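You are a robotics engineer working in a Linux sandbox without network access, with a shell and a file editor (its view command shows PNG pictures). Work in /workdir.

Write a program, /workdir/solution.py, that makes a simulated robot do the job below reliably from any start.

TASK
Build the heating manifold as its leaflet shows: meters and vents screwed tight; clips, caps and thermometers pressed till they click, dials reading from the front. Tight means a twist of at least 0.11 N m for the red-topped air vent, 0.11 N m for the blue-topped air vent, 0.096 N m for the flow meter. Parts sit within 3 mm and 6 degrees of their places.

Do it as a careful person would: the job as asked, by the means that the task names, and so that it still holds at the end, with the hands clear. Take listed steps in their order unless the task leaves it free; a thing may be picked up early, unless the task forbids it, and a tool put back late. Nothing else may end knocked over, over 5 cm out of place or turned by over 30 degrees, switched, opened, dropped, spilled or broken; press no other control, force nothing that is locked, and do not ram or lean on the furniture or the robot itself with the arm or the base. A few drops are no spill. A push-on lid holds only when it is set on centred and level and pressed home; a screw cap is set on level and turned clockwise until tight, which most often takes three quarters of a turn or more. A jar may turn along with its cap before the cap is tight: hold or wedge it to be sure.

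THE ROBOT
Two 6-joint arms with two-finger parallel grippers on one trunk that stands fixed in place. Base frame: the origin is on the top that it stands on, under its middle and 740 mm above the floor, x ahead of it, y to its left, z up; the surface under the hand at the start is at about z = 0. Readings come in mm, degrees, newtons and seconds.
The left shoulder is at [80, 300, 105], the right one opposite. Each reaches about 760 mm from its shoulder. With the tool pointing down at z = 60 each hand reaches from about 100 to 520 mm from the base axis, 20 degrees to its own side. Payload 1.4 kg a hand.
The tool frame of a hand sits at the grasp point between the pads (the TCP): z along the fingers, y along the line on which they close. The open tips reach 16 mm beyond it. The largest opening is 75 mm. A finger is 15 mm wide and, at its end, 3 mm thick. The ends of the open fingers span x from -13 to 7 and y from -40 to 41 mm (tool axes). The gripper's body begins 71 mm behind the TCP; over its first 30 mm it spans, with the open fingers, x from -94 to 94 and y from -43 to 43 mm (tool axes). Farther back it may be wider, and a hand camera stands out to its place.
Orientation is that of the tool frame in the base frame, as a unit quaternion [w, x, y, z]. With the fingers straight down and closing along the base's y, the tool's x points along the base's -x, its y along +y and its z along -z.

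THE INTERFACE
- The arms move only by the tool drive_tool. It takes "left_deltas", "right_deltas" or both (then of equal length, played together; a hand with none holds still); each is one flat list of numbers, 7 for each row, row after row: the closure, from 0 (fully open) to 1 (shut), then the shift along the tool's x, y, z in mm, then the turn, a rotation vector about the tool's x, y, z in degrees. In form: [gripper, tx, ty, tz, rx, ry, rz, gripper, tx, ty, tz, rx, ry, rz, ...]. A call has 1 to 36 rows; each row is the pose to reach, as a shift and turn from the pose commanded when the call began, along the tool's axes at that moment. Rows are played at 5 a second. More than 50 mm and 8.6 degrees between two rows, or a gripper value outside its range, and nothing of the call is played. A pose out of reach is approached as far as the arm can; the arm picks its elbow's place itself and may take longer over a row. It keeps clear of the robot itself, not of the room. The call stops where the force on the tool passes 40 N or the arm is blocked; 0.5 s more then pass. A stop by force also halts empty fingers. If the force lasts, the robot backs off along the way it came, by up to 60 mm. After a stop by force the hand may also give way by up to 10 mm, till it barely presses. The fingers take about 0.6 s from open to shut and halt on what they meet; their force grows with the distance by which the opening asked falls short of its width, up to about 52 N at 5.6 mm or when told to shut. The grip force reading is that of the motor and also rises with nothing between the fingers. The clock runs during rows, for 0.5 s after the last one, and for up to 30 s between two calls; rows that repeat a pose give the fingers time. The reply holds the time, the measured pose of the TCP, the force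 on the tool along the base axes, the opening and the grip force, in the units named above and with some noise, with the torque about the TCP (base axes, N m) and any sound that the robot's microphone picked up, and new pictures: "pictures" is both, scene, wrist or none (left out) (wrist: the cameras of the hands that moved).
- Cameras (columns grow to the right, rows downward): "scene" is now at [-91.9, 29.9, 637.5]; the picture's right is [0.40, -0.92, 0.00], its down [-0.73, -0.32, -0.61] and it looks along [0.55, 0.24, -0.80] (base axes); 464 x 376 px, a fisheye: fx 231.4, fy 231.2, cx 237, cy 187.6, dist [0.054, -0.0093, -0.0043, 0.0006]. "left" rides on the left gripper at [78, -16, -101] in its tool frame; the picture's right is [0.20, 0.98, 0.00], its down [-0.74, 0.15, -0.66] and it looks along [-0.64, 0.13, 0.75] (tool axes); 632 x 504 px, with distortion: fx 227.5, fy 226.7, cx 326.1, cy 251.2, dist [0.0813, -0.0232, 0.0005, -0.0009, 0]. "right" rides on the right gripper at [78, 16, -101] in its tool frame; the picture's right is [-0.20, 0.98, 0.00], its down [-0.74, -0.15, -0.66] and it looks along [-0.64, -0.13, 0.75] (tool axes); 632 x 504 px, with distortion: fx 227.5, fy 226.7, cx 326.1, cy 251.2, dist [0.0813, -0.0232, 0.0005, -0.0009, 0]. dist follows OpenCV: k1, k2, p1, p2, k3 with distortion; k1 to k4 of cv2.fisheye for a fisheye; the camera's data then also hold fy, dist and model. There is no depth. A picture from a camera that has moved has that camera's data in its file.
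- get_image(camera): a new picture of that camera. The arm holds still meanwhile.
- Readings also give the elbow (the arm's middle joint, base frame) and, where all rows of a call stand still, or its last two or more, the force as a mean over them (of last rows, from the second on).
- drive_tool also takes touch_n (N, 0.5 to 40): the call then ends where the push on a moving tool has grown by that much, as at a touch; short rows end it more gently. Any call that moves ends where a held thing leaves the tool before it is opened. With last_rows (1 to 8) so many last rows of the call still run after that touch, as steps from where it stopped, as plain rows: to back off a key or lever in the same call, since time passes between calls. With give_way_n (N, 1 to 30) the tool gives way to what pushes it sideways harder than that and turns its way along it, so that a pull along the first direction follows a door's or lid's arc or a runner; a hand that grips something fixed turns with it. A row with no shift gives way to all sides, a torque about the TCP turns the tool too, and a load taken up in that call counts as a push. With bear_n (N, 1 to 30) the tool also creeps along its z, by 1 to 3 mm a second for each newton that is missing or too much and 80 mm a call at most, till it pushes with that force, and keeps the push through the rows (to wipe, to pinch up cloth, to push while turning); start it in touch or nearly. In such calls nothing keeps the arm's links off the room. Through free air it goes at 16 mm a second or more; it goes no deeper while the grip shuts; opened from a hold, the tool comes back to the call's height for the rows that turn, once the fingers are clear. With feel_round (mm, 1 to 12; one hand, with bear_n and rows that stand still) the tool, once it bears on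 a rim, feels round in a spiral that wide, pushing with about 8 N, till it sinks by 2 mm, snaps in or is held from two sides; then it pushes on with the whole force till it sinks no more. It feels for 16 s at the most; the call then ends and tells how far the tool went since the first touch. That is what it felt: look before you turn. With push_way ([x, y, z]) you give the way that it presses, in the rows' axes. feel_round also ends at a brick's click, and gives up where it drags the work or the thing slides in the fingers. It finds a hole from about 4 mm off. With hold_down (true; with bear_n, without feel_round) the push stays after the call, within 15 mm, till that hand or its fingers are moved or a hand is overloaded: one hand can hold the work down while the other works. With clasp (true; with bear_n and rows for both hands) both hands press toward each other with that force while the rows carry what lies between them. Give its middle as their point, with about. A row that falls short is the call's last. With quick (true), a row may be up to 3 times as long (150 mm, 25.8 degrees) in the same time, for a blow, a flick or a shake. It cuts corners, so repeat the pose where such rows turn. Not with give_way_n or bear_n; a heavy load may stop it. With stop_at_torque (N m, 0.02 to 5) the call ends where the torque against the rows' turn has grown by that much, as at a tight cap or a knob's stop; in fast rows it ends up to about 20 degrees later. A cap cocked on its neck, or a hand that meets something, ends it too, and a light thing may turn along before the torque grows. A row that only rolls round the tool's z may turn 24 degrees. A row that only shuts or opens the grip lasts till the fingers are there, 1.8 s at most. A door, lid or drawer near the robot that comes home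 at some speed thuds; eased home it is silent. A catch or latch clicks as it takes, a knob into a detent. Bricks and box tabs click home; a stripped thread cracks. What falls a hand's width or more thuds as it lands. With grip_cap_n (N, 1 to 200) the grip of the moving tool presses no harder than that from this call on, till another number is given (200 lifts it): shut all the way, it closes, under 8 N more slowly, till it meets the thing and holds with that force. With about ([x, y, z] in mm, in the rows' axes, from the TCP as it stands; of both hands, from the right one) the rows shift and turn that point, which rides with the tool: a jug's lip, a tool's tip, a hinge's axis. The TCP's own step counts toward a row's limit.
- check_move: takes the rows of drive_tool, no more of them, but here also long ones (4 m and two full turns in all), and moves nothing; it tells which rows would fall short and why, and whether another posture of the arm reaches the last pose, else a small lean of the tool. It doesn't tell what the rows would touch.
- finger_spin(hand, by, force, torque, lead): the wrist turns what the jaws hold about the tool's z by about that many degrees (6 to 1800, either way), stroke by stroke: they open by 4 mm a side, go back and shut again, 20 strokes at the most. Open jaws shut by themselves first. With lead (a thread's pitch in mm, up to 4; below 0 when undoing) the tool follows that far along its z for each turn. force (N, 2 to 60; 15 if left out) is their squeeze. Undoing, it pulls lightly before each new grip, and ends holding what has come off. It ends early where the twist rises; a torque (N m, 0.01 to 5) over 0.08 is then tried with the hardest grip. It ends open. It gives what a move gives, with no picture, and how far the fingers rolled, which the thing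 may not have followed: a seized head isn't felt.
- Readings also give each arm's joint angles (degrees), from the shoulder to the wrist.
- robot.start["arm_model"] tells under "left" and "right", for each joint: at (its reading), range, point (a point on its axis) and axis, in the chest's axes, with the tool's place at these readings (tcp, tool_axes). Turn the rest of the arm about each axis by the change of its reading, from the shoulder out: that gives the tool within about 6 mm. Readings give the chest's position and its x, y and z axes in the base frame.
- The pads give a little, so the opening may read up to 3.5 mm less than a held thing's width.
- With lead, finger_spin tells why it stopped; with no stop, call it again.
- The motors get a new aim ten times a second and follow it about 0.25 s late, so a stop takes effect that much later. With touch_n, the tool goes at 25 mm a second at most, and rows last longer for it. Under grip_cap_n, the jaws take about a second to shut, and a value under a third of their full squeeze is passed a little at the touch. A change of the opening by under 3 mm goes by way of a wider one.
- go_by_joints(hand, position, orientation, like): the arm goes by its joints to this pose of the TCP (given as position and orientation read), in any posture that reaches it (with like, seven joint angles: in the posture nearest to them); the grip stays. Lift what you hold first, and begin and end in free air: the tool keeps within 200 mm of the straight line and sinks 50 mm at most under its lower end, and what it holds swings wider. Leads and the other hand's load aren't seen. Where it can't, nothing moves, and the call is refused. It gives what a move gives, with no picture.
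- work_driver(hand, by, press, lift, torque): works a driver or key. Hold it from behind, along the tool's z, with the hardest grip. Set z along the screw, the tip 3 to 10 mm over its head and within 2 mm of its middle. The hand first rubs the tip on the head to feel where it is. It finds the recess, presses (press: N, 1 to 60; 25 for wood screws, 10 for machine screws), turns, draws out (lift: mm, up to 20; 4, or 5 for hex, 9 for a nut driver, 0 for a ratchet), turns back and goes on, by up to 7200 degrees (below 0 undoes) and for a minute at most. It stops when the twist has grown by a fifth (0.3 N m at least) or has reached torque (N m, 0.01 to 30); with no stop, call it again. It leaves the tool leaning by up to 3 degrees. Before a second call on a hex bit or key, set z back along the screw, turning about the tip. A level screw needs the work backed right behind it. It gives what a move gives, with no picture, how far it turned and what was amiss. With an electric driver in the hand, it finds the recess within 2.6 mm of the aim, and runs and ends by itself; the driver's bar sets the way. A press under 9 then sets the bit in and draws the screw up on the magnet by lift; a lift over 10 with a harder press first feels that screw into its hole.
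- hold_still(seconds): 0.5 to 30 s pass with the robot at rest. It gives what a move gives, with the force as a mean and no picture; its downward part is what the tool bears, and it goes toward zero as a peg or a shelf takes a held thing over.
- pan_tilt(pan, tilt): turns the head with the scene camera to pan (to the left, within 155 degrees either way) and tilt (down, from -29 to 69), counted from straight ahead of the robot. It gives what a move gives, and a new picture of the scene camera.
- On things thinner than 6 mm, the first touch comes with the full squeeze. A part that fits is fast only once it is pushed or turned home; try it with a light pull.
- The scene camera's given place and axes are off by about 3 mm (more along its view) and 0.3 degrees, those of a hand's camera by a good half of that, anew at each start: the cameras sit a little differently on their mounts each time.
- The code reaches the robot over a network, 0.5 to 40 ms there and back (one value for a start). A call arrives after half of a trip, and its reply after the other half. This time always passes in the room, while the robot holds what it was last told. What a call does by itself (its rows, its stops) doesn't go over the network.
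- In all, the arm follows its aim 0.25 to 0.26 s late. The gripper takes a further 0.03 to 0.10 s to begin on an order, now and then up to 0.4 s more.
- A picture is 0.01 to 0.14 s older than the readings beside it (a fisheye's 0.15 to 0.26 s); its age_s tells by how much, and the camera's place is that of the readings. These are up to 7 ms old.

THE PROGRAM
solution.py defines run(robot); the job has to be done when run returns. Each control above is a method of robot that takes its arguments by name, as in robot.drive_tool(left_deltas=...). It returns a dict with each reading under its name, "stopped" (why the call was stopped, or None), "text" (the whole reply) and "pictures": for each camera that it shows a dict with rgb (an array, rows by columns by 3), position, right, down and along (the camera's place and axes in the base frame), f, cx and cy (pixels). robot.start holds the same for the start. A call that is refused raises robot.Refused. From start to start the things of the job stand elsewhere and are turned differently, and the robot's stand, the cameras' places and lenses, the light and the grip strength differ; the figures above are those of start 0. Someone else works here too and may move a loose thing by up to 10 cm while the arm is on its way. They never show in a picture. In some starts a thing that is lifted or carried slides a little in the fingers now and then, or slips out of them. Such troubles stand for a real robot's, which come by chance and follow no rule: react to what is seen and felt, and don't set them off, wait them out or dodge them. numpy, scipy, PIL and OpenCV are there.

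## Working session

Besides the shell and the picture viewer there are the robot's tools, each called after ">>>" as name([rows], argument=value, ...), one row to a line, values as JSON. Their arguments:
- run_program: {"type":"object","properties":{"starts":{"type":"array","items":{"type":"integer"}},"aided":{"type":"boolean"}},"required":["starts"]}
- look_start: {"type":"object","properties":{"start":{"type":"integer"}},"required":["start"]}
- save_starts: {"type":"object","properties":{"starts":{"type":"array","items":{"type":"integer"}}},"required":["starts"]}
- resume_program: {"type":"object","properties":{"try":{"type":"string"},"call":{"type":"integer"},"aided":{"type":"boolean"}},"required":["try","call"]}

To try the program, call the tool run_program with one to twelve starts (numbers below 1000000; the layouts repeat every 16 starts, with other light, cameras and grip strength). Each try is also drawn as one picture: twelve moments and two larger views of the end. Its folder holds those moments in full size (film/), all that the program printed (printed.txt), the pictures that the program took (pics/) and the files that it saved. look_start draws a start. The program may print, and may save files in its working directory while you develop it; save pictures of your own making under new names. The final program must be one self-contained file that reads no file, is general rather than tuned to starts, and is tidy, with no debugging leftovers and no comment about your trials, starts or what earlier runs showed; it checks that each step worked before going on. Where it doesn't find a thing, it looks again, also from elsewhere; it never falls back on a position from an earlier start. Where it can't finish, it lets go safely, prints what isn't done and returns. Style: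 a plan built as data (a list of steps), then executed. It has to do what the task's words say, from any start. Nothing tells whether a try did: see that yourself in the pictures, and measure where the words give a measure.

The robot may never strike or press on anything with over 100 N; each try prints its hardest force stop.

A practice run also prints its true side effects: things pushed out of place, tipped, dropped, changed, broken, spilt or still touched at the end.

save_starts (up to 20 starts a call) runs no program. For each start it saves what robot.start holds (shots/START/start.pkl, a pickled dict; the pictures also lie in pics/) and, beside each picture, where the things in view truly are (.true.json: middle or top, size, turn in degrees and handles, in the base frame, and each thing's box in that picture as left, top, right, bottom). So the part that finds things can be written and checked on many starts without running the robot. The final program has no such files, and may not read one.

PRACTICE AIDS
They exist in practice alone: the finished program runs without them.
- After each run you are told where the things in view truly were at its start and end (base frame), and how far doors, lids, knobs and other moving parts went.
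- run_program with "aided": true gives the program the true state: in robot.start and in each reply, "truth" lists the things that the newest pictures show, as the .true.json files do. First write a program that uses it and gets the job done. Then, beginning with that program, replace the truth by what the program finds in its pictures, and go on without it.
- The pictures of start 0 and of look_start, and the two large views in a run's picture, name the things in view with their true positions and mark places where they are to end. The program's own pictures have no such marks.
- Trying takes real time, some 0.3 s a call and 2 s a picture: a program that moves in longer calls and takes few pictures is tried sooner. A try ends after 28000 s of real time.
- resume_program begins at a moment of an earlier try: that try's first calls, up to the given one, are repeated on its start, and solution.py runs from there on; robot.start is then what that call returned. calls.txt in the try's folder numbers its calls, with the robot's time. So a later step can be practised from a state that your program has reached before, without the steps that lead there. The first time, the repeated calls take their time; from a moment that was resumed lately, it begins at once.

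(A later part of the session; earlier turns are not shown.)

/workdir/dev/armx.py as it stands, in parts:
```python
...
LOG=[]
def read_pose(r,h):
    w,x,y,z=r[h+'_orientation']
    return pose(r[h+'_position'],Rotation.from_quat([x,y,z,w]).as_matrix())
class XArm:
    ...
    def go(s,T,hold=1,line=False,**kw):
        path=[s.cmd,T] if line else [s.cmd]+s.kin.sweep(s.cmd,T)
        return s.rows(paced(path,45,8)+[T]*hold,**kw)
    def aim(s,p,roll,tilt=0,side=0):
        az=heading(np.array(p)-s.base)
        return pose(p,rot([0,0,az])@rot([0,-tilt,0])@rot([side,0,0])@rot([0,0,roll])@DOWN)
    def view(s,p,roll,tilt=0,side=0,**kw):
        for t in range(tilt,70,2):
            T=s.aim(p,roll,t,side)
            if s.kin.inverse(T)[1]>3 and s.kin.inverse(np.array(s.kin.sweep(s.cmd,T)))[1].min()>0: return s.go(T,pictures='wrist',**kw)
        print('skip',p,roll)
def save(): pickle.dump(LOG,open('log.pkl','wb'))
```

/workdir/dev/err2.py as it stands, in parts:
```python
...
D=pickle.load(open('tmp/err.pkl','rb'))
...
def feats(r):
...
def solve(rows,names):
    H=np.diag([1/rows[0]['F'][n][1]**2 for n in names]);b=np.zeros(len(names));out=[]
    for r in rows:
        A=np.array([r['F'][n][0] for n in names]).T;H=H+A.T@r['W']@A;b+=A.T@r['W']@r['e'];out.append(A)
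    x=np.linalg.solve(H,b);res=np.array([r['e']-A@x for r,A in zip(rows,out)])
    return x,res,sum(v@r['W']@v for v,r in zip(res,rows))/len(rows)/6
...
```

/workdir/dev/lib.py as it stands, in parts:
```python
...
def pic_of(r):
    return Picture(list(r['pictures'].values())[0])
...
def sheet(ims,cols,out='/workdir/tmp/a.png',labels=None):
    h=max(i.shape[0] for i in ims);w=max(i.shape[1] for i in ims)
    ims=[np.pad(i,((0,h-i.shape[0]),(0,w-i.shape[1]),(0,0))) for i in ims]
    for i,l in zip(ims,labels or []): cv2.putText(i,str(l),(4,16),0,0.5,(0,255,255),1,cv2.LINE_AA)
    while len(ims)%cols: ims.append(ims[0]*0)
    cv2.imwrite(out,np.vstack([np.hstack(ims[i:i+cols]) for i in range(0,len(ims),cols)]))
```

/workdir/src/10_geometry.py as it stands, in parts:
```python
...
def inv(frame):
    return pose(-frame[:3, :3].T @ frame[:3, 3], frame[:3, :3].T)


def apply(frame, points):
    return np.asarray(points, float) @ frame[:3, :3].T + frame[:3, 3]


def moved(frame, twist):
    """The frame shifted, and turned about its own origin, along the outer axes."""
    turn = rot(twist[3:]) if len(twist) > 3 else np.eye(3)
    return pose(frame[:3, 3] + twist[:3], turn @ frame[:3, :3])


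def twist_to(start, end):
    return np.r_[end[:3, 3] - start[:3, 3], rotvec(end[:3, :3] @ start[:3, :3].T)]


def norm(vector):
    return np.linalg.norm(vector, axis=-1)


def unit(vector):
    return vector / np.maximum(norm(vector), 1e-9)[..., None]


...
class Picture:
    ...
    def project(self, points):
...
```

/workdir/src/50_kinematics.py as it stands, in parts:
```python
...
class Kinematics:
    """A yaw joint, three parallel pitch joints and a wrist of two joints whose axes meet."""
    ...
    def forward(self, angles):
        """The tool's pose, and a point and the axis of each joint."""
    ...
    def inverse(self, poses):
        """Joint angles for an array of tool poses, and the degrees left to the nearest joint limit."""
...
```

>>> run_program(starts=[4])

```text
start 4: the program ran to its end; ended at 127 s after 115 calls; force stops 0; side effects: none; picture: runs/007_start4/film.png
truly, at the start (base frame, mm): red-ended manifold bar middle [356.0, 479.0, 42.0], turned -1.0 degrees; blue-ended manifold bar middle [355.0, 399.0, 42.0], turned -1.0 degrees; valve insert middle [200.0, -175.0, 15.0], turned 146.0 degrees; valve insert middle [279.0, -414.0, 15.0], turned 89.0 degrees; bar clip middle [276.0, -129.0, 42.0], turned 164.0 degrees; bar clip middle [265.0, -199.0, 42.0], turned -90.0 degrees; bar clip middle [265.0, -261.0, 42.0], turned -90.0 degrees; bar clip middle [265.0, -323.0, 42.0], turned -90.0 degrees; flow meter middle [400.0, -137.0, 38.0], turned -90.0 degrees; flow meter middle [400.0, -199.0, 38.0], turned -90.0 degrees; flow meter middle [400.0, -261.0, 38.0], turned -90.0 degrees; valve cap middle [485.0, -131.0, 32.0], turned -94.0 degrees; valve cap middle [467.0, -199.0, 32.0], turned -90.0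 degrees; valve cap middle [467.0, -261.0, 32.0], turned -90.0 degrees; red-topped air vent middle [483.0, -58.0, 30.0], turned 158.0 degrees; blue-topped air vent middle [153.0, -199.0, 30.0], turned 68.0 degrees
truly, at the end (base frame, mm): red-ended manifold bar middle [356.0, 479.0, 42.0], turned -1.0 degrees; blue-ended manifold bar middle [355.0, 399.0, 42.0], turned -1.0 degrees; valve insert middle [200.0, -175.0, 15.0], turned 146.0 degrees; valve insert middle [279.0, -414.0, 15.0], turned 89.0 degrees; bar clip middle [277.0, -148.0, 42.0], turned 157.0 degrees; bar clip middle [265.0, -199.0, 42.0], turned -90.0 degrees; bar clip middle [265.0, -261.0, 42.0], turned -90.0 degrees; bar clip middle [265.0, -323.0, 42.0], turned -90.0 degrees; flow meter middle [400.0, -137.0, 38.0], turned -90.0 degrees; flow meter middle [400.0, -199.0, 38.0], turned -90.0 degrees; flow meter middle [400.0, -261.0, 38.0], turned -90.0 degrees; valve cap middle [485.0, -131.0, 32.0], turned -94.0 degrees; valve cap middle [467.0, -199.0, 32.0], turned -90.0 degrees; valve cap middle [467.0, -261.0, 32.0], turned -90.0 degrees; red-topped air vent middle [483.0, -58.0, 30.0], turned 158.0 degrees; blue-topped air vent middle [153.0, -199.0, 30.0], turned 68.0 degrees
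ht_joint angles: [59.7, 7.0, 0.0, 120.8, 41.8, 90.0, 0.0]
right_elbow: [82.9, -256.4, 368.4]
right joints allow a turn about the tool's z of: [120.0, -120.0]
chest position: [-0.2, -0.1, 104.9]
chest axes: [[1.0, 0.0, 0.0], [0.0, 1.0, 0.0], [0.0, 0.0, 1.0]]
head pan, tilt: [-2.5, 58.0]
step [0, 0, 0] {} moved [0. 0. 0. 0. 0. 0.] lag [-2.  -4.4 18.1 -0.2  0.1  0.1] F [-0.9, -0.9, 5.7] 115.6 None
step [0, 0, 0] {'bear_n': 15} moved [-0.1  0.3 -0.4  0.   0.   0. ] lag [-1.9 -4.7 18.5 -0.2  0.1  0.1] F [-1.9, -3.7, 15.6] 117.9 None
time: 117.9
left_position: [249.9, 449.7, 190.1]
left_orientation: [0.101, -0.326, 0.939, 0.032]
left_wrist_force: [-0.1, 0.3, 0.8]
left_mean force: [0.15, -0.07, -0.04]
left_torque: [0.0, 0.0, 0.0]
left_gripper_width: 74.9
left_grasp_force: 0.1
left_joint angles: [-38.5, -6.4, 0.0, 94.8, 79.4, 89.6, -0.2]
left_elbow: [54.1, 292.6, 366.0]
right_position: [202.2, -55.6, 19.6]
right_orientation: [0. 5.2
right_joint angles: [59.8, 7.1, 0.0, 120.8, 41.7, 90.0, 0.0]
right_elbow: [82.9, -256.4, 368.4]
right joints allow a turn about the tool's z of: [120.0, -120.0]
chest position: [-0.2, -0.1, 104.9]
chest axes: [[1.0, 0.0, 0.0001], [0.0, 1.0, 0.0], [-0.0001, 0.0, 1.0]]
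head pan, tilt: [-2.5, 58.0]
step [0, 0, 0] {} moved [0. 0. 0. 0. 0. 0.] lag [-1.9 -4.7 18.5 -0.2  0.1  0.1] F [-1.6, -2.4, 15.3] 119.0 None
step [0, 0, 0] {'bear_n': 28} moved [ 0.1 -0.8 -3.3 -0.5  0.2 -0.2] lag [-2.  -3.9 21.8  0.3 -0.1  0.3] F [-3.0, -5.6, 27.1] 121.4 None
time: 121.4
left_position: [249.9, 449.7, 190.1]
left_orientation: [0.101, -0.326, 0.939, 0.032]
left_wrist_force: [-0.6, 0.8, -0.6]
left_mean force: [-0.12, -0.26, -0.18]
left_torque: [0.03, 0.01, -0.04]
left_gripper_width: 74.9
left_grasp_force: 0.1
left_joint angles: [-38.5, -6.4, 0.0, 94.8, 79.4, 89.6, -0.2]
left_elbow: [54.1, 292.6, 366.0]
right_position: [202.3, -56.4, 16.3]
right_orientatio ht_joint angles: [59.7, 7.7, 0.0, 120.9, 41.6, 90.0, 0.1]
right_elbow: [91.5, -250.1, 367.0]
right joints allow a turn about the tool's z of: [120.0, -120.0]
chest position: [-0.2, -0.1, 104.9]
chest axes: [[1.0, 0.0, 0.0002], [0.0, 1.0, -0.0001], [-0.0002, 0.0001, 1.0]]
head pan, tilt: [-2.5, 58.0]
step [0, 0, 0] {} moved [-0.3  0.2  0.2  0.2 -0.1  0.2] lag [-1.7 -4.1 21.6  0.1 -0.   0.1] F [-3.3, -4.1, 28.1] 122.5 None
step [0, 0, 30] {} moved [ 0.4  0.5  3.6  0.2 -0.   0. ] lag [-2.1 -4.6 48.  -0.  -0.   0.1] F [-2.5, -5.1, 6.2] 123.8 None
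quick 1.9000000000000057 [-7.3 -9.9 56.8  0.4 -0.2 -0.1] None
end
```

```bash
cd /workdir && grep -E "^step|STOP|no way|stopped|touch" runs/007_start4/printed.txt | cut -c1-210 | sed 's/np.float64//g'
```

```text
step [0, 0, 0] {} moved [-0.1  0.   0.   0.   0.   0. ] lag [-0.5  0.1  1.3  0.3 -0.2  0.3] F [1.6, 0.8, 0.3] 36.2 None
step [0, 0, 0] {} moved [0. 0. 0. 0. 0. 0.] lag [-0.5  0.1  1.3  0.3 -0.2  0.3] F [0.6, 0.9, 0.7] 37.5 None
step [0, 0, 0] {} moved [0. 0. 0. 0. 0. 0.] lag [-0.5  0.1  1.3  0.3 -0.2  0.3] F [1.5, 0.4, 0.7] 38.8 None
step [(1.0), (0.0), (0.0)] {} moved [0. 0. 0. 0. 0. 0.] lag [ 0.5  0.1  1.3  0.3 -0.2  0.3] F [1.5, 1.0, 0.8] 39.5 None
step [(1.0), (0.0), (0.0)] {} moved [ 1.2 -1.3 -0.1  0.   0.   0. ] lag [ 0.3  1.4  1.4  0.3 -0.2  0.3] F [-0.6, 1.2, 0.1] 40.3 None
step [(1.0), (0.0), (0.0)] {} moved [0.3 0.3 0.2 0.1 0.  0.2] lag [ 1.   1.1  1.2  0.2 -0.2  0.1] F [-4.3, -3.1, -2.8] 41.0 None
step [(1.0), (0.0), (0.0)] {} moved [ 0.8  1.2  1.6  0.1 -0.3 -0. ] lag [ 1.2 -0.1 -0.4  0.1  0.1  0.2] F [-1.2, -1.0, -0.9] 41.7 None
step [(1.0), (0.0), (0.0)] {} moved [ 0.9  0.   0.5  0.  -0.1 -0. ] lag [ 1.3 -0.1 -0.9  0.1  0.2  0.2] F [-1.2, -1.5, -0.8] 42.4 None
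step [(1.0), (0.0), (0.0)] {} moved [ 0.9  0.3  0.3  0.  -0.1 -0. ] lag [ 1.4 -0.4 -1.2  0.   0.3  0.2] F [-1.6, -1.4, -0.8] 43.1 None
step [(-1.0), (-0.0), (-0.0)] {} moved [ 0.   0.   0.2  0.1 -0.1  0. ] lag [ 0.4 -0.4 -1.4 -0.1  0.4  0.2] F [-0.9, 0.9, 0.5] 43.8 None
step [(-1.0), (-0.0), (-0.0)] {} moved [-0.8  0.3 -0.5 -0.2  0.   0.1] lag [ 0.2 -0.7 -0.9  0.   0.3  0. ] F [0.2, 0.9, 1.0] 44.5 None
step [(-1.0), (-0.0), (-0.0)] {} moved [-0.5  0.5 -0.1 -0.1  0.1  0.1] lag [-0.3 -1.2 -0.8  0.1  0.2 -0.1] F [0.9, 1.3, 0.5] 45.2 None
step [(-1.0), (-0.0), (-0.0)] {} moved [-0.9 -0.9 -1.  -0.1  0.2  0. ] lag [-0.4 -0.3  0.2  0.2  0.  -0.1] F [1.0, 0.9, 1.5] 46.0 None
step [(-1.0), (-0.0), (-0.0)] {} moved [-0.5  0.  -0.4 -0.1 -0.  -0. ] lag [-0.9 -0.3  0.6  0.3  0.1 -0.1] F [1.8, 0.4, 0.8] 46.7 None
step [(-1.0), (-0.0), (-0.0)] {} moved [-0.8 -0.5 -0.6 -0.   0.1  0. ] lag [-1.1  0.2  1.2  0.3 -0.1 -0.1] F [1.7, 2.3, 1.3] 47.4 None
step [(3.0), (0.0), (0.0)] {} moved [ 1.   0.6  1.3  0.1 -0.2 -0. ] lag [ 0.9 -0.4 -0.1  0.2  0.2 -0.1] F [-0.4, -1.1, -0.6] 48.1 None
step [(-3.0), (-0.0), (-0.0)] {} moved [-0.5  0.   0.1  0.   0.   0. ] lag [-1.6 -0.4 -0.2  0.2  0.2 -0.1] F [2.4, 1.3, 1.4] 48.8 None
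step [(3.0), (0.0), (0.0)] {} moved [ 0.5 -0.4 -0.2 -0.   0.1 -0.1] lag [0.9 0.  0.  0.3 0.  0.1] F [0.1, 0.5, 0.9] 49.5 None
step [(-3.0), (-0.0), (-0.0)] {} moved [-1.2  0.1 -0.5 -0.   0.1  0.2] lag [-0.9 -0.1  0.5  0.3 -0.1 -0.1] F [5.5, 4.7, 2.1] 50.2 None
step [(0.0), (1.0), (0.0)] {} moved [-1.   0.9 -0.5 -0.  -0.   0.1] lag [ 0.1  0.   1.   0.3 -0.  -0.2] F [0.4, 0.1, 0.1] 50.9 None
step [(0.0), (1.0), (0.0)] {} moved [-0.4  0.4  0.   0.1  0.  -0.1] lag [ 0.5  0.6  1.   0.2 -0.1 -0.1] F [0.5, -0.5, -1.7] 51.6 None
step [(0.0), (1.0), (0.0)] {} moved [-0.1  0.9  1.   0.   0.   0. ] lag [ 0.6  0.7  0.   0.2 -0.1 -0.1] F [-0.4, -1.2, -0.9] 52.4 None
step [(0.0), (1.0), (0.0)] {} moved [ 0.2  0.8  0.5  0.2 -0.2  0. ] lag [ 0.4  0.9 -0.5  0.   0.1 -0.1] F [-0.3, -1.0, 0.1] 53.1 None
step [(0.0), (1.0), (0.0)] {} moved [-0.3  0.7  0.   0.   0.   0. ] lag [ 0.7  1.2 -0.5  0.   0.1 -0.1] F [-1.6, -1.6, -1.5] 53.8 None
step [(0.0), (1.0), (0.0)] {} moved [ 0.1  0.9  0.7  0.  -0.1 -0. ] lag [ 0.6  1.3 -1.2 -0.   0.2 -0.1] F [-0.6, -0.2, 0.2] 54.5 None
step [(-0.0), (-1.0), (-0.0)] {} moved [ 0.1 -0.3  0.1  0.   0.   0. ] lag [ 0.5  0.6 -1.3 -0.   0.2 -0.1] F [0.2, -1.2, -0.7] 55.2 None
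step [(-0.0), (-1.0), (-0.0)] {} moved [ 0.5 -0.7 -0.2  0.   0.  -0.1] lag [ 0.   0.3 -1.1 -0.   0.2  0. ] F [-0.3, 0.0, -0.1] 55.9 None
step [(-0.0), (-1.0), (-0.0)] {} moved [ 0.2 -0.3 -0.4  0.   0.  -0.1] lag [-0.2 -0.4 -0.7 -0.   0.2  0.2] F [0.6, -0.8, 0.0] 56.6 None
step [(-0.0), (-1.0), (-0.0)] {} moved [-0.7 -0.8 -1.6 -0.2  0.2 -0. ] lag [ 0.5 -0.6  0.9  0.2 -0.   0.2] F [1.0, 0.7, 0.7] 57.3 None
step [(-0.0), (-1.0), (-0.0)] {} moved [0. 0. 0. 0. 0. 0.] lag [ 0.5 -1.6  0.9  0.2 -0.   0.2] F [0.3, 1.9, 0.6] 58.0 None
step [(-0.0), (-1.0), (-0.0)] {} moved [ 0.1 -1.4 -0.5 -0.   0.1  0. ] lag [ 0.4 -1.2  1.4  0.2 -0.1  0.2] F [1.2, 1.5, 0.8] 58.8 None
step [(0.0), (3.0), (0.0)] {} moved [-0.9  0.9  0.  -0.  -0.   0.1] lag [ 1.3  0.9  1.4  0.2 -0.1  0. ] F [-1.1, -1.4, -0.9] 59.5 None
step [(-0.0), (-3.0), (-0.0)] {} moved [ 0.7 -1.1  0.2  0.   0.   0. ] lag [ 0.6 -1.   1.2  0.2 -0.1  0. ] F [0.4, 1.1, 0.5] 60.2 None
step [(0.0), (3.0), (0.0)] {} moved [-0.8  1.9  0.7  0.  -0.1  0.2] lag [ 1.4  0.1  0.5  0.2  0.  -0.2] F [-0.2, -0.9, 1.8] 60.9 None
step [(-0.0), (-3.0), (-0.0)] {} moved [ 1.  -2.2 -0.8  0.1  0.2 -0.3] lag [ 0.4 -0.7  1.3  0.1 -0.2  0.1] F [1.8, 3.0, 2.1] 61.6 None
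step [(0.0), (0.0), (1.0)] {} moved [ 0.3 -0.4  0.1 -0.2 -0.1 -0. ] lag [ 0.1 -0.3  2.2  0.3 -0.1  0.2] F [-0.3, 0.5, 0.4] 62.3 None
step [(0.0), (0.0), (1.0)] {} moved [ 0.1 -0.8  1.5  0.   0.   0. ] lag [ 0.   0.5  1.7  0.3 -0.1  0.2] F [3.0, 5.1, 1.9] 63.0 None
step [(0.0), (0.0), (1.0)] {} moved [-0.1  0.2  1.1 -0.   0.1  0. ] lag [ 0.1  0.3  1.6  0.3 -0.2  0.2] F [-1.1, -0.6, -1.3] 63.8 None
step [(0.0), (0.0), (1.0)] {} moved [-0.5  0.   0.1  0.   0.   0. ] lag [ 0.6  0.3  2.5  0.3 -0.2  0.2] F [0.3, 0.7, -0.9] 64.5 None
step [(0.0), (0.0), (1.0)] {} moved [-0.1 -0.4  0.9 -0.   0.1  0. ] lag [ 0.7  0.7  2.6  0.4 -0.3  0.2] F [-3.1, -1.7, -2.8] 65.2 None
step [(0.0), (0.0), (1.0)] {} moved [-0.5  0.2  0.8  0.   0.   0. ] lag [ 1.2  0.5  2.8  0.4 -0.3  0.2] F [0.3, 0.7, -0.6] 65.9 None
step [(-0.0), (-0.0), (-1.0)] {} moved [ 1.3  0.1  0.5  0.  -0.1 -0. ] lag [-0.1  0.4  1.3  0.3 -0.2  0.2] F [-1.0, 0.1, 0.5] 66.6 None
step [(-0.0), (-0.0), (-1.0)] {} moved [0.  0.2 0.2 0.  0.  0. ] lag [-0.1  0.2  0.1  0.3 -0.2  0.2] F [0.9, 0.8, -0.2] 67.3 None
step [(-0.0), (-0.0), (-1.0)] {} moved [-0.3  0.4 -0.7  0.1 -0.1  0.1] lag [ 0.2 -0.2 -0.2  0.2 -0.1  0. ] F [2.4, 3.4, 1.8] 68.0 None
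step [(-0.0), (-0.0), (-1.0)] {} moved [-0.2 -0.2 -1.2 -0.   0.1 -0.1] lag [ 0.4  0.   0.   0.2 -0.2  0.1] F [1.6, 1.4, 0.6] 68.7 None
step [(-0.0), (-0.0), (-1.0)] {} moved [-0.6  0.6 -1.9 -0.  -0.   0.1] lag [ 1.  -0.6  0.9  0.3 -0.2  0. ] F [-3.0, -4.0, -2.2] 69.4 None
step [(-0.0), (-0.0), (-1.0)] {} moved [ 1.1 -0.3 -0.1  0.  -0.1 -0. ] lag [-0.1 -0.3  0.   0.2 -0.1  0. ] F [1.0, 0.7, 1.3] 70.2 None
step [(0.0), (0.0), (3.0)] {} moved [-1.  -0.2  0.4 -0.2  0.1  0.1] lag [ 0.9 -0.1  2.6  0.4 -0.2 -0.1] F [-0.1, -0.6, -1.0] 70.9 None
step [(-0.0), (-0.0), (-3.0)] {} moved [ 0.8  0.7  0.   0.2 -0.2 -0.1] lag [ 0.1 -0.8 -0.4  0.2  0.   0. ] F [1.3, 1.9, 1.7] 71.6 None
step [(0.0), (0.0), (3.0)] {} moved [-0.4 -0.8  1.  -0.1  0.2 -0. ] lag [ 0.5  0.   1.6  0.3 -0.2  0. ] F [-0.8, -0.2, -1.0] 72.3 None
step [(-0.0), (-0.0), (-3.0)] {} moved [ 0.2  0.4 -1.4  0.  -0.1 -0. ] lag [ 0.3 -0.4  0.   0.2 -0.1  0. ] F [-1.6, -0.9, 0.2] 73.0 None
step [0, 0, 10] {} moved [-0.3  0.4  8.9 -0.  -0.   0.1] lag [ 0.6 -0.8  1.1  0.2 -0.1 -0.1] F [0.8, 0.3, -0.8] 73.7 None
step [1, 0, -10] {} moved [ 1.7 -0.2 -7.2  0.3 -0.3 -0.3] lag [-0.1 -0.6 -1.7 -0.   0.2  0.2] F [1.3, 0.2, 1.4] 74.6 None
step [0, 0, 10] {} moved [-0.3 -0.2  7.6 -0.   0.1  0.2] lag [ 0.2 -0.4  0.7  0.   0.1  0. ] F [-0.7, -0.7, -1.3] 75.3 None
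step [1, 0, -10] {} moved [ 0.8 -0.1 -7.5  0.  -0.1 -0.2] lag [ 0.4 -0.3 -1.8 -0.   0.2  0.2] F [0.5, 1.7, 1.3] 76.2 None
step [0, 0, 10] {} moved [-1.1 -0.4  6.9 -0.2  0.3  0. ] lag [ 1.5  0.1  1.3  0.2 -0.1  0.2] F [-1.9, -0.8, -1.4] 77.0 None
step [1, 0, -10] {} moved [ 1.6  0.7 -6.5  0.2 -0.3 -0. ] lag [ 0.9 -0.6 -2.2 -0.   0.2  0.2] F [-0.6, -0.1, 1.0] 77.9 None
step [0, 0, 10] {} moved [-0.9 -1.1  6.8 -0.2  0.2 -0. ] lag [ 1.8  0.5  1.   0.2 -0.   0.2] F [-2.0, -1.6, -1.5] 78.6 None
step [1, 0, -10] {} moved [ 2.   0.9 -6.3  0.3 -0.2  0. ] lag [ 0.8 -0.4 -2.7 -0.2  0.2  0.1] F [-0.3, 1.7, 3.1] 79.5 None
step [0, 0, 10] {} moved [-1.  -0.5  7.6 -0.3  0.   0.1] lag [ 1.8  0.1 -0.3  0.1  0.2  0. ] F [-2.8, -1.9, -2.1] 80.2 None
step [0, 1, -10] {} moved [ 1.7  1.2 -7.8  0.2 -0.  -0.1] lag [ 0.1 -0.1 -2.5 -0.1  0.3  0.2] F [-0.3, 0.1, 0.9] 81.1 None
step [0, 0, 10] {} moved [ 0.1 -0.1  9.1 -0.1 -0.1  0.1] lag [ 0.   0.  -1.6  0.   0.3  0. ] F [-2.5, -3.1, -2.2] 81.8 None
step [0, 1, -10] {} moved [-0.1  0.3 -9.   0.   0.   0. ] lag [ 0.1  0.7 -2.6  0.   0.3  0. ] F [0.4, 1.2, 1.1] 82.7 None
step [0, 0, 10] {} moved [1.  0.1 7.3 0.  0.  0. ] lag [-0.9  0.6  0.1  0.   0.3  0. ] F [-3.7, -1.6, -2.0] 83.4 None
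step [0, 1, -10] {} moved [-0.3  1.1 -7.9  0.1 -0.1  0.1] lag [-0.6  0.5 -2.  -0.1  0.4 -0.1] F [-0.5, -0.2, 0.5] 84.3 None
step [0, 0, 10] {} moved [ 0.   0.5  8.5 -0.1  0.1 -0. ] lag [-0.6  0.  -0.5  0.   0.3 -0.1] F [-0.4, -1.9, -1.1] 85.1 None
step [0, 1, -10] {} moved [ 0.7  1.5 -7.3  0.2  0.1  0. ] lag [-1.3 -0.5 -3.2 -0.2  0.2 -0.1] F [-0.3, -0.1, 0.2] 86.0 None
STOP [] stopped in row 2 (right hand): the force on the tool changed by as much as was asked; the commanded pose now lies on the row's line, as far along as the tool got
step [0, 0, -40] {'touch_n': 2} moved [-0.6 -0.1 -1.  -0.1  0.1  0.2] lag [0. 0. 0. 0. 0. 0.] F [0.6, -1.6, -0.3] 88.6 stopped in row 2 (right hand): the force on the tool changed by as much as was asked; the c
step [0, 0, 0] {} moved [-0.2  0.7  0.1  0.  -0.3  0.1] lag [ 0.2 -0.7 -0.1 -0.   0.3 -0.1] F [0.9, 0.1, -0.2] 89.7 None
step [0, 0, -2] {} moved [ 0.6  0.4 -1.7  0.3 -0.1  0.1] lag [-0.4 -1.1 -0.4 -0.3  0.4 -0.1] F [0.0, 1.0, 0.6] 90.8 None
step [0, 0, -2] {} moved [ 0.1  0.9 -0.8  0.2 -0.1 -0. ] lag [-0.5 -2.  -1.6 -0.5  0.5 -0.1] F [-0.7, -0.5, 0.9] 91.9 None
step [0, 0, -2] {} moved [-0.3  0.4 -1.9  0.1 -0.1 -0. ] lag [-0.2 -2.4 -1.7 -0.6  0.6 -0.1] F [-0.5, 0.1, 1.2] 93.0 None
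step [0, 0, 30] {} moved [-0.3 -1.1 25.9 -0.5  0.4  0.1] lag [ 0.1 -1.3  2.4 -0.1  0.2 -0.2] F [0.0, -0.5, -1.0] 94.4 None
step [0, 0, -40] {'touch_n': 5} moved [  0.1   0.1 -36.8   0.5  -0.4  -0.1] lag [ 0.  -1.4 -0.8 -0.6  0.6 -0.1] F [0.0, 1.6, 1.1] 96.9 None
step [0, 0, 0] {} moved [-0.3  0.1 -0.2  0.   0.   0. ] lag [ 0.3 -1.5 -0.6 -0.6  0.6 -0.1] F [0.0, -0.1, 0.7] 98.0 None
step [0, 0, -2] {} moved [-0.3  0.2 -1.8 -0.2  0.1  0. ] lag [ 0.6 -1.7 -0.8 -0.4  0.5 -0.1] F [0.1, 0.2, 0.9] 99.1 None
step [0, 0, -2] {} moved [ 0.3  0.1 -1.4  0.1 -0.   0.1] lag [ 0.3 -1.8 -1.4 -0.5  0.5 -0.2] F [-0.5, 0.7, 1.0] 100.2 None
step [0, 0, -2] {} moved [ 0.3  0.2 -0.5  0.1 -0.1 -0. ] lag [ 0.  -2.  -2.9 -0.6  0.6 -0.2] F [0.7, 0.0, 3.0] 101.3 None
step [0, 0, 30] {} moved [-0.4 -1.7 24.8 -0.5  0.4  0. ] lag [ 0.4 -0.3  2.3 -0.1  0.2 -0.2] F [-0.9, -0.1, -1.3] 102.6 None
STOP [] stopped in row 10 (right hand): the force on the tool changed by as much as was asked; the commanded pose now lies on the row's line, as far along as the tool got
step [0, 0, -40] {'touch_n': 10} moved [ -1.   -0.3 -24.3   0.    0.    0. ] lag [0. 0. 0. 0. 0. 0.] F [0.0, -1.0, 0.6] 105.2 stopped in row 10 (right hand): the force on the tool changed by as much as was aske
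step [0, 0, 0] {} moved [0. 0. 0. 0. 0. 0.] lag [0. 0. 0. 0. 0. 0.] F [-0.4, 0.1, 0.1] 106.4 None
step [0, 0, -2] {} moved [ 0.6  1.9 -0.7  0.3 -0.2 -0. ] lag [-0.6 -1.9 -1.3 -0.3  0.2  0. ] F [0.4, -0.2, 1.9] 107.5 None
step [0, 0, -2] {} moved [ 0.3 -0.2 -0.1  0.   0.   0. ] lag [-0.9 -1.7 -3.2 -0.3  0.2  0. ] F [-0.1, 0.8, 2.9] 108.6 None
step [0, 0, -2] {} moved [ 0.1 -0.1 -0.1  0.   0.   0. ] lag [-1.  -1.6 -5.1 -0.3  0.2  0. ] F [-0.1, 0.8, 5.5] 109.7 None
step [0, 0, 30] {} moved [-0.7 -1.  21.1 -0.3  0.2  0.1] lag [-0.3 -0.6  3.8  0.   0.  -0.1] F [0.5, 0.1, -0.7] 111.0 None
STOP [] stopped in row 3 (right hand): the force on the tool changed by as much as was asked; the commanded pose now lies on the row's line, as far along as the tool got
step [0, 0, -40] {'touch_n': 3} moved [ 0.5  0.4 -3.   0.2 -0.1 -0. ] lag [0. 0. 0. 0. 0. 0.] F [0.0, -1.1, -1.0] 112.2 stopped in row 3 (right hand): the force on the tool changed by as much as was asked; the 
step [0, 0, 0] {'bear_n': 5} moved [  2.    4.4 -18.1   0.2  -0.1  -0.1] lag [-2.  -4.4 18.1 -0.2  0.1  0.1] F [-0.3, -1.4, 5.1] 114.5 None
step [0, 0, 0] {} moved [0. 0. 0. 0. 0. 0.] lag [-2.  -4.4 18.1 -0.2  0.1  0.1] F [-0.9, -0.9, 5.7] 115.6 None
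step [0, 0, 0] {'bear_n': 15} moved [-0.1  0.3 -0.4  0.   0.   0. ] lag [-1.9 -4.7 18.5 -0.2  0.1  0.1] F [-1.9, -3.7, 15.6] 117.9 None
step [0, 0, 0] {} moved [0. 0. 0. 0. 0. 0.] lag [-1.9 -4.7 18.5 -0.2  0.1  0.1] F [-1.6, -2.4, 15.3] 119.0 None
step [0, 0, 0] {'bear_n': 28} moved [ 0.1 -0.8 -3.3 -0.5  0.2 -0.2] lag [-2.  -3.9 21.8  0.3 -0.1  0.3] F [-3.0, -5.6, 27.1] 121.4 None
step [0, 0, 0] {} moved [-0.3  0.2  0.2  0.2 -0.1  0.2] lag [-1.7 -4.1 21.6  0.1 -0.   0.1] F [-3.3, -4.1, 28.1] 122.5 None
step [0, 0, 30] {} moved [ 0.4  0.5  3.6  0.2 -0.   0. ] lag [-2.1 -4.6 48.  -0.  -0.   0.1] F [-2.5, -5.1, 6.2] 123.8 None
```

```bash
cd /workdir && export OMP_NUM_THREADS=1 OPENBLAS_NUM_THREADS=1
python - <<'EOF'
import sys;sys.path.insert(0,'dev')
from lib import *
exec(open('dev/armx.py').read())
L=pickle.load(open('runs/007_start4/log.pkl','rb'))
ims=[]
for i,r in enumerate(L):
    if 'other' in r:
        p=pic_of(r);T=read_pose(r,'right');c=p.project(apply(T,[-20,0,-35]));print(i,c,(inv(T)@p.pose)[:3,3])
        x0,y0=int(c[0]-110),max(int(c[1]-90),0)
        im=(255*(p.rgb[y0:y0+170,x0:x0+220,::-1]/255.)**0.6).astype(np.uint8)[::-1,::-1];ims.append(cv2.resize(im,None,fx=2.2,fy=2.2,interpolation=cv2.INTER_CUBIC))
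sheet(ims[:6],3)
EOF
```

```text
Traceback (most recent call last):
  File "<stdin>", line 8, in <module>
  File "<string>", line 4, in read_pose
KeyError: 'right_orientation'
```

```bash
cd /workdir && export OMP_NUM_THREADS=1 OPENBLAS_NUM_THREADS=1 && python - <<'EOF'
import sys;sys.path.insert(0,'dev')
from lib import *
exec(open('dev/armx.py').read())
L=pickle.load(open('runs/007_start4/log.pkl','rb'))
ims=[]
for i,r in enumerate(L):
    if 'other' in r:
        p=pic_of(r);T=read_pose(r['other'],'right');c=p.project(apply(T,[-20,0,-35]));print(i,c,(inv(T)@p.pose)[:3,3],r.keys())
        x0,y0=int(c[0]-110),max(int(c[1]-90),0)
        im=(255*(p.rgb[y0:y0+170,x0:x0+220,::-1]/255.)**0.6).astype(np.uint8)[::-1,::-1];ims.append(cv2.resize(im,None,fx=2.2,fy=2.2,interpolation=cv2.INTER_CUBIC))
sheet(ims[:6],3)
EOF
```

```text
2 [325.85 137.87] [ 48.12 204.22  64.13] dict_keys(['stopped', 'text', 'taken', 'pictures', 'hand', 'other'])
4 [326.98 142.39] [-58.11 202.55  62.11] dict_keys(['stopped', 'text', 'taken', 'pictures', 'hand', 'other'])
6 [321.26 145.35] [-150.94  146.45   61.7 ] dict_keys(['stopped', 'text', 'taken', 'pictures', 'hand', 'other'])
8 [307.13 143.4 ] [-211.07   -2.08   59.18] dict_keys(['stopped', 'text', 'taken', 'pictures', 'hand', 'other'])
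10 [306.01 143.42] [-210.52   -3.41   59.51] dict_keys(['stopped', 'text', 'taken', 'pictures', 'hand', 'other'])
12 [328.05 138.34] [ -8.43 208.73  59.13] dict_keys(['stopped', 'text', 'taken', 'pictures', 'hand', 'other'])
14 [314.38 126.18] [200.19  60.2   60.39] dict_keys(['stopped', 'text', 'taken', 'pictures', 'hand', 'other'])
```

View /workdir/tmp/a.png

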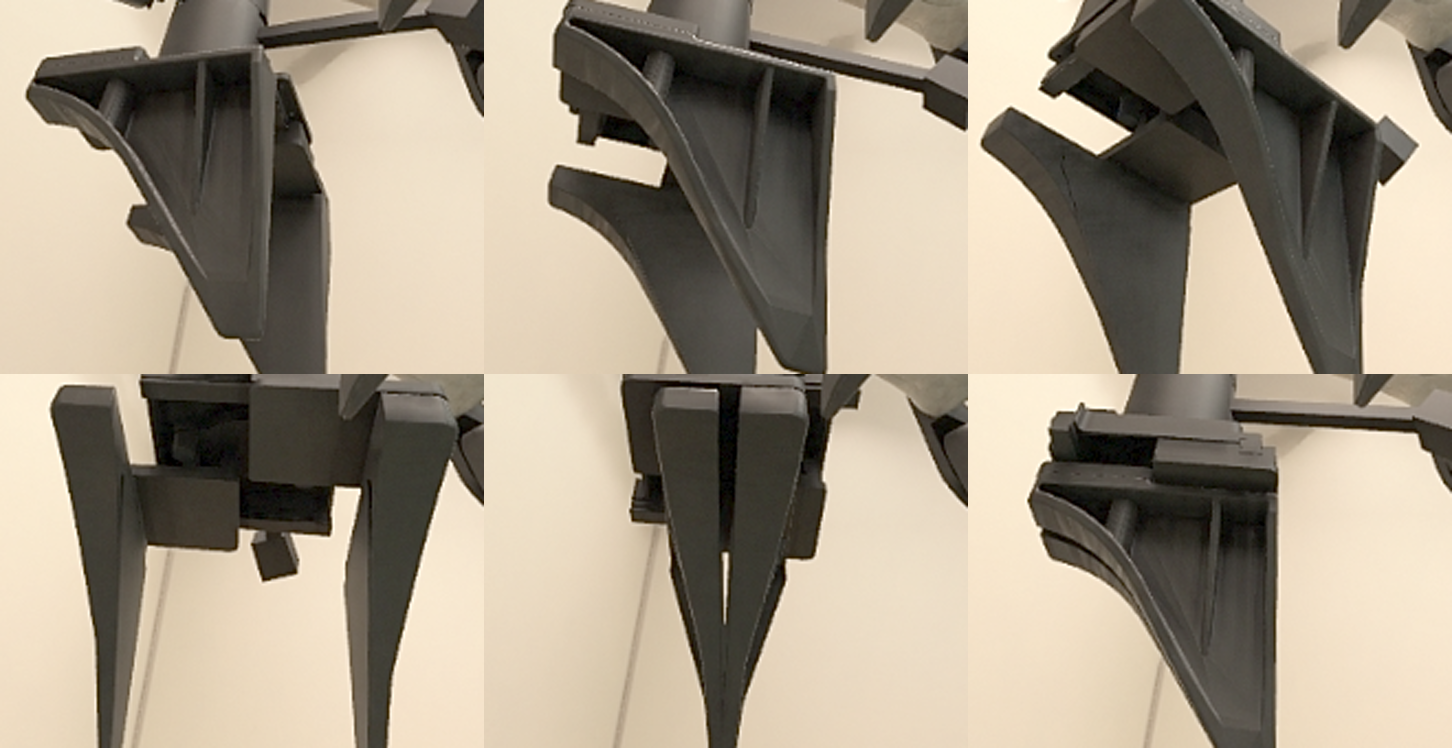

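```bash
cd /workdir && export OMP_NUM_THREADS=1 OPENBLAS_NUM_THREADS=1 && cat >> dev/lib.py <<'EOF'
def rect(p,F,xs,ys,plane,sc=5,gamma=1,lines=()):
    X,Y=np.meshgrid(np.arange(xs[0],xs[1],1/sc),np.arange(ys[1],ys[0],-1/sc))
    pts=plane(X,Y);px=p.project(apply(F,pts.reshape(-1,3))).reshape(X.shape+(2,)).astype(np.float32)
    im=cv2.remap((255*(p.rgb[:,:,::-1]/255.)**gamma).astype(np.uint8),px,None,cv2.INTER_CUBIC)
    for x in range(int(np.ceil(xs[0]/10))*10,xs[1],10):
        u=int((x-xs[0])*sc);cv2.line(im,(u,0),(u,im.shape[0] if x==0 else 8),(255,0,255),1);cv2.putText(im,str(x),(u+2,16),0,.33,(255,0,0),1)
        for y in range(int(np.ceil(ys[0]/10))*10,ys[1],10): cv2.circle(im,(u,int((ys[1]-y)*sc)),1,(0,0,255),-1)
    for y in range(int(np.ceil(ys[0]/10))*10,ys[1],10):
        v=int((ys[1]-y)*sc);cv2.line(im,(0,v),(im.shape[1] if y==0 else 10,v),(255,0,255),1);cv2.putText(im,str(y),(12,v+4),0,.33,(255,0,0),1)
    return im
EOF
cat > dev/f1.py <<'EOF'
from err2 import *
exec(open('dev/armx.py').read())
start=pickle.load(open('shots/4/start.pkl','rb'))
NAMES=['o%d'%i for i in range(6)]+['g%d'%i for i in range(1,6)]+['bt0','bt1','bt2','br0','br1','d0','mt0','mt1','mt2','mr0','mr1','mr2']
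X={}
for h in D:
    rows=D[h]
    for r in rows:
        r['F']=feats(r);r['e']=twist_to(r['given'],r['true'])
        r['W']=np.linalg.inv(4*np.linalg.inv(r['info']+1e-3*np.eye(6))+np.diag([.3,.3,.3,.05,.05,.05])**2)
    x,res,c=solve(rows,NAMES);X[h]=x
    if __name__=='__main__': print(h,c,dict(zip(NAMES,x.round(2).tolist())))
def corrected(r,h,frame,mount):
    K=Kinematics(start,h);T=read_pose(r,h);q=K.inverse(T)[0];_,pts,ax=K.forward(q)
    F=feats(dict(given=frame,ax=ax,pts=pts,T=T,q=q,dq=0*q))
    return moved(frame,sum(F[n][0]*v for n,v in zip(NAMES,X[h]) if mount or n[0]!='m'))
if __name__=='__main__':
    L=pickle.load(open('runs/007_start4/log.pkl','rb'));ims=[]
    for i,pl,xs in ((12,lambda X,Y:np.stack([X,0*X+3,-Y],-1),(-110,110)),(8,lambda X,Y:np.stack([0*X-10,X,-Y],-1),(-75,75)),(4,lambda X,Y:np.stack([X,0*X+40,-Y],-1),(-110,110)),(14,lambda X,Y:np.stack([0*X+5,X,-Y],-1),(-75,75))):
        r=L[i];p=pic_of(r);p.pose=corrected(r['other'],'left',p.given,True);T=corrected(r['other'],'right',read_pose(r['other'],'right'),False)
        ims.append(rect(p,T,xs,(-25,125),pl,sc=3.6,gamma=.6))
    sheet(ims,2)
EOF
python dev/f1.py
```

```text
left 0.6625445260571253 {'o0': 0.39, 'o1': -0.09, 'o2': -0.62, 'o3': -2.02, 'o4': 1.93, 'o5': -2.15, 'g1': 0.05, 'g2': 0.05, 'g3': 0.31, 'g4': 0.85, 'g5': 0.9, 'bt0': -9.88, 'bt1': -4.28, 'bt2': -2.24, 'br0': -0.05, 'br1': -0.46, 'd0': -0.12, 'mt0': 0.09, 'mt1': 1.38, 'mt2': -2.15, 'mr0': -0.21, 'mr1': 0.01, 'mr2': 0.28}
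right 1.0806671266445511 {'o0': -0.74, 'o1': 0.08, 'o2': 0.63, 'o3': -0.35, 'o4': -2.78, 'o5': 1.33, 'g1': 0.06, 'g2': 0.1, 'g3': 0.25, 'g4': 0.94, 'g5': 0.1, 'bt0': 5.49, 'bt1': -4.2, 'bt2': -1.83, 'br0': -0.1, 'br1': -1.2, 'd0': -0.11, 'mt0': -2.34, 'mt1': 0.27, 'mt2': -4.3, 'mr0': -0.03, 'mr1': 0.04, 'mr2': 0.41}
```

View /workdir/tmp/a.png

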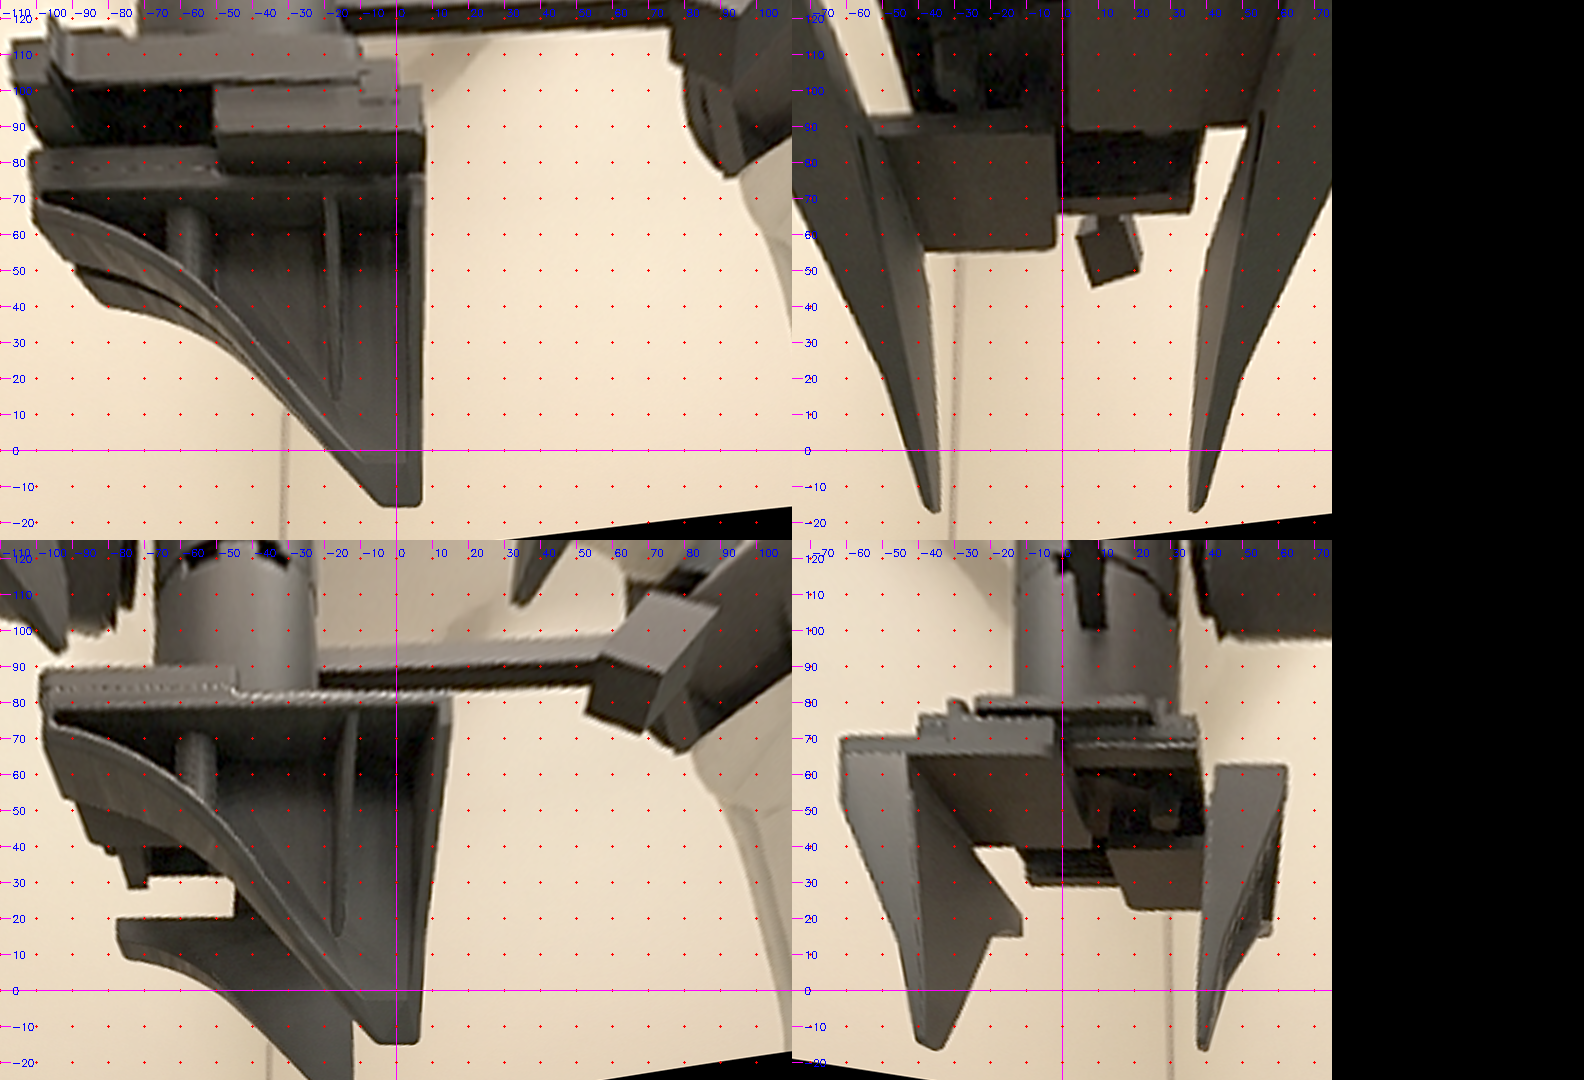

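```bash
cd /workdir && export OMP_NUM_THREADS=1 OPENBLAS_NUM_THREADS=1
python - <<'EOF'
import sys;sys.path.insert(0,'dev')
from lib import *
start=pickle.load(open('shots/4/start.pkl','rb'))
K=Kinematics(start,'left');print(K.range,K.points,K.axes,K.at)
for s in range(0,16,3):
    st=pickle.load(open('shots/%d/start.pkl'%s,'rb'));print(s,st['pictures']['scene']['position'],st['head pan, tilt'])
eye=np.array([-92,0,637.])
X,Y=np.meshgrid(np.arange(100,680,15.),np.arange(0,760,15.));P=np.c_[X.ravel(),Y.ravel(),0*X.ravel()+25]
P=P[norm(P[:,:2]-[60,300])<620]
def hidden(q):
    T,pts,ax=K.forward(np.array(q,float));chain=[pts[0]*[1,1,0],pts[1],pts[2],pts[3],apply(T,[-44,0,-166]),apply(T,[-44,0,-70]),T[:3,3]]
    S=np.vstack([np.linspace(a,b,8) for a,b in zip(chain,chain[1:])]);d=unit(P-eye)
    w=S-eye;dist=np.sqrt(np.maximum((w**2).sum(1)[None]-(d@w.T)**2,0));return (dist<40).any(1),T,pts
out=[]
for yaw in (-30,-50,-70,-90,-110,-130):
  for q1 in (-85,-60,-30,0,30,50):
    for q2 in (60,90,110,130,150):
      for q3 in (-30,0,30,60):
        h,T,pts=hidden([yaw,q1,q2,q3,90,0]);r=norm(T[:2,3]-[60,300])
        if T[2,3]>150 and r<420 and apply(T,[90,0,-101])[2]>150: out.append((h.sum(),yaw,q1,q2,q3,T[:3,3].round(),pts[2].round()))
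for o in sorted(out,key=lambda o:o[0])[:14]: print(o)
for y in (-50,-70,-90): print([o for o in sorted(out,key=lambda o:o[0]) if o[1]==y][:2])
print(hidden([-61.6,4.5,88.8,74.5,90,0])[0].sum(),len(P))
EOF
```

```text
[[-148.  173.]
 [ -88.  118.]
 [   2.  175.]
 [ -88.   88.]
 [   2.  178.]
 [-118.  118.]] [[ 59.8 299.9  64. ]
 [ 79.8 299.7 104.9]
 [194.3 299.  342.8]
 [446.5 297.4 348.9]
 [482.9 297.2 273.4]
 [442.  297.3 239.7]] [[ 0.    0.   -1.  ]
 [ 0.01  1.    0.  ]
 [ 0.01  1.    0.  ]
 [ 0.01  1.    0.  ]
 [ 1.   -0.01 -0.04]
 [ 0.04  0.    1.  ]] [ 0.37 25.71 76.65 80.01 89.85  0.48]
0 [-91.9  29.9 637.5] [23.7, 52.7]
3 [-104.2   -3.5  619.1] [-3.6, 68.8]
6 [-94.3  24.4 632.3] [20.4, 56.9]
9 [-85.3  11.  639.1] [8.4, 51.6]
12 [-98.9  42.  637.2] [34.5, 53.0]
15 [-97.4  27.8 630.4] [24.0, 58.4]
(np.int64(23), -50, -85, 60, 30, array([-156.,   42.,  560.]), array([-96., 114., 128.]))
(np.int64(23), -50, -85, 90, -30, array([-161.,   37.,  614.]), array([-96., 114., 128.]))
(np.int64(23), -50, -60, 60, 0, array([-85., 128., 722.]), array([-74., 140., 237.]))
(np.int64(26), -30, -85, 60, 30, array([-231.,  132.,  560.]), array([-151.,  178.,  128.]))
(np.int64(26), -30, -85, 60, 60, array([-137.,  186.,  496.]), array([-151.,  178.,  128.]))
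(np.int64(26), -30, -85, 90, -30, array([-237.,  128.,  614.]), array([-151.,  178.,  128.]))
(np.int64(26), -30, -85, 90, 0, array([-128.,  192.,  613.]), array([-151.,  178.,  128.]))
(np.int64(26), -30, -85, 90, 30, array([-33., 246., 549.]), array([-151.,  178.,  128.]))
(np.int64(26), -30, -85, 110, -30, array([-88., 214., 618.]), array([-151.,  178.,  128.]))
(np.int64(26), -30, -60, 60, -30, array([-244.,  125.,  712.]), array([-121.,  196.,  237.]))
(np.int64(26), -30, -60, 60, 0, array([-135.,  188.,  722.]), array([-121.,  196.,  237.]))
(np.int64(26), -30, -60, 60, 30, array([-36., 245., 668.]), array([-121.,  196.,  237.]))
(np.int64(26), -30, -60, 60, 60, array([ 26., 281., 564.]), array([-121.,  196.,  237.]))
(np.int64(29), -50, -85, 90, 0, array([-79., 134., 613.]), array([-96., 114., 128.]))
[(np.int64(23), -50, -85, 60, 30, array([-156.,   42.,  560.]), array([-96., 114., 128.])), (np.int64(23), -50, -85, 90, -30, array([-161.,   37.,  614.]), array([-96., 114., 128.]))]
[(np.int64(264), -70, 0, 60, -30, array([183., 639., 729.]), array([ 67., 319., 369.])), (np.int64(264), -70, 0, 60, 60, array([193., 665., 385.]), array([ 67., 319., 369.]))]
[(np.int64(94), -90, -85, 60, 30, array([ 60., -36., 560.]), array([ 60.,  57., 128.])), (np.int64(254), -90, 0, 60, -30, array([ 60., 660., 729.]), array([ 60., 320., 369.]))]
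261 1835
```

```bash
cd /workdir && cat > dev/ex6.py <<'EOF'
def run(robot):
    L=XArm(robot,'left');R=XArm(robot,'right')
    for A,s in ((L,1),(R,-1)):
        up=A.aim([370,300*s,190],0,20);A.go(up,line=True,hold=0)
        A.go(A.aim([130,s*550,200],0,20),pictures='wrist')
    r=robot.pan_tilt(pan=0,tilt=55);r['hand']='scene';LOG.append(r)
    m=np.array([t['centre'] for t in r['truth'] if t['name']=='flow meter']);P=np.array([m[:,0].mean()-65,m[:,1].max()+217])
    for A,s in ((R,-1),(L,1)):
        for (dx,dy),roll,tilt,z in (((20,330*s),-50*s,15,165),((-30,250*s),60*s,5,140),((0,100*s),-80*s,10,140),((-20,20*s),0,35,150),((20,0),80*s,15,130)):
            A.view([P[0]+dx,P[1]+dy,z],roll,tilt)
        A.go(A.aim([130,s*550,200],0,20))
    pickle.dump(robot.start,open('start.pkl','wb'));save();print('end')
EOF
cat src/*.py dev/armx.py dev/ex6.py > solution.py
```

```text
(no output)
```

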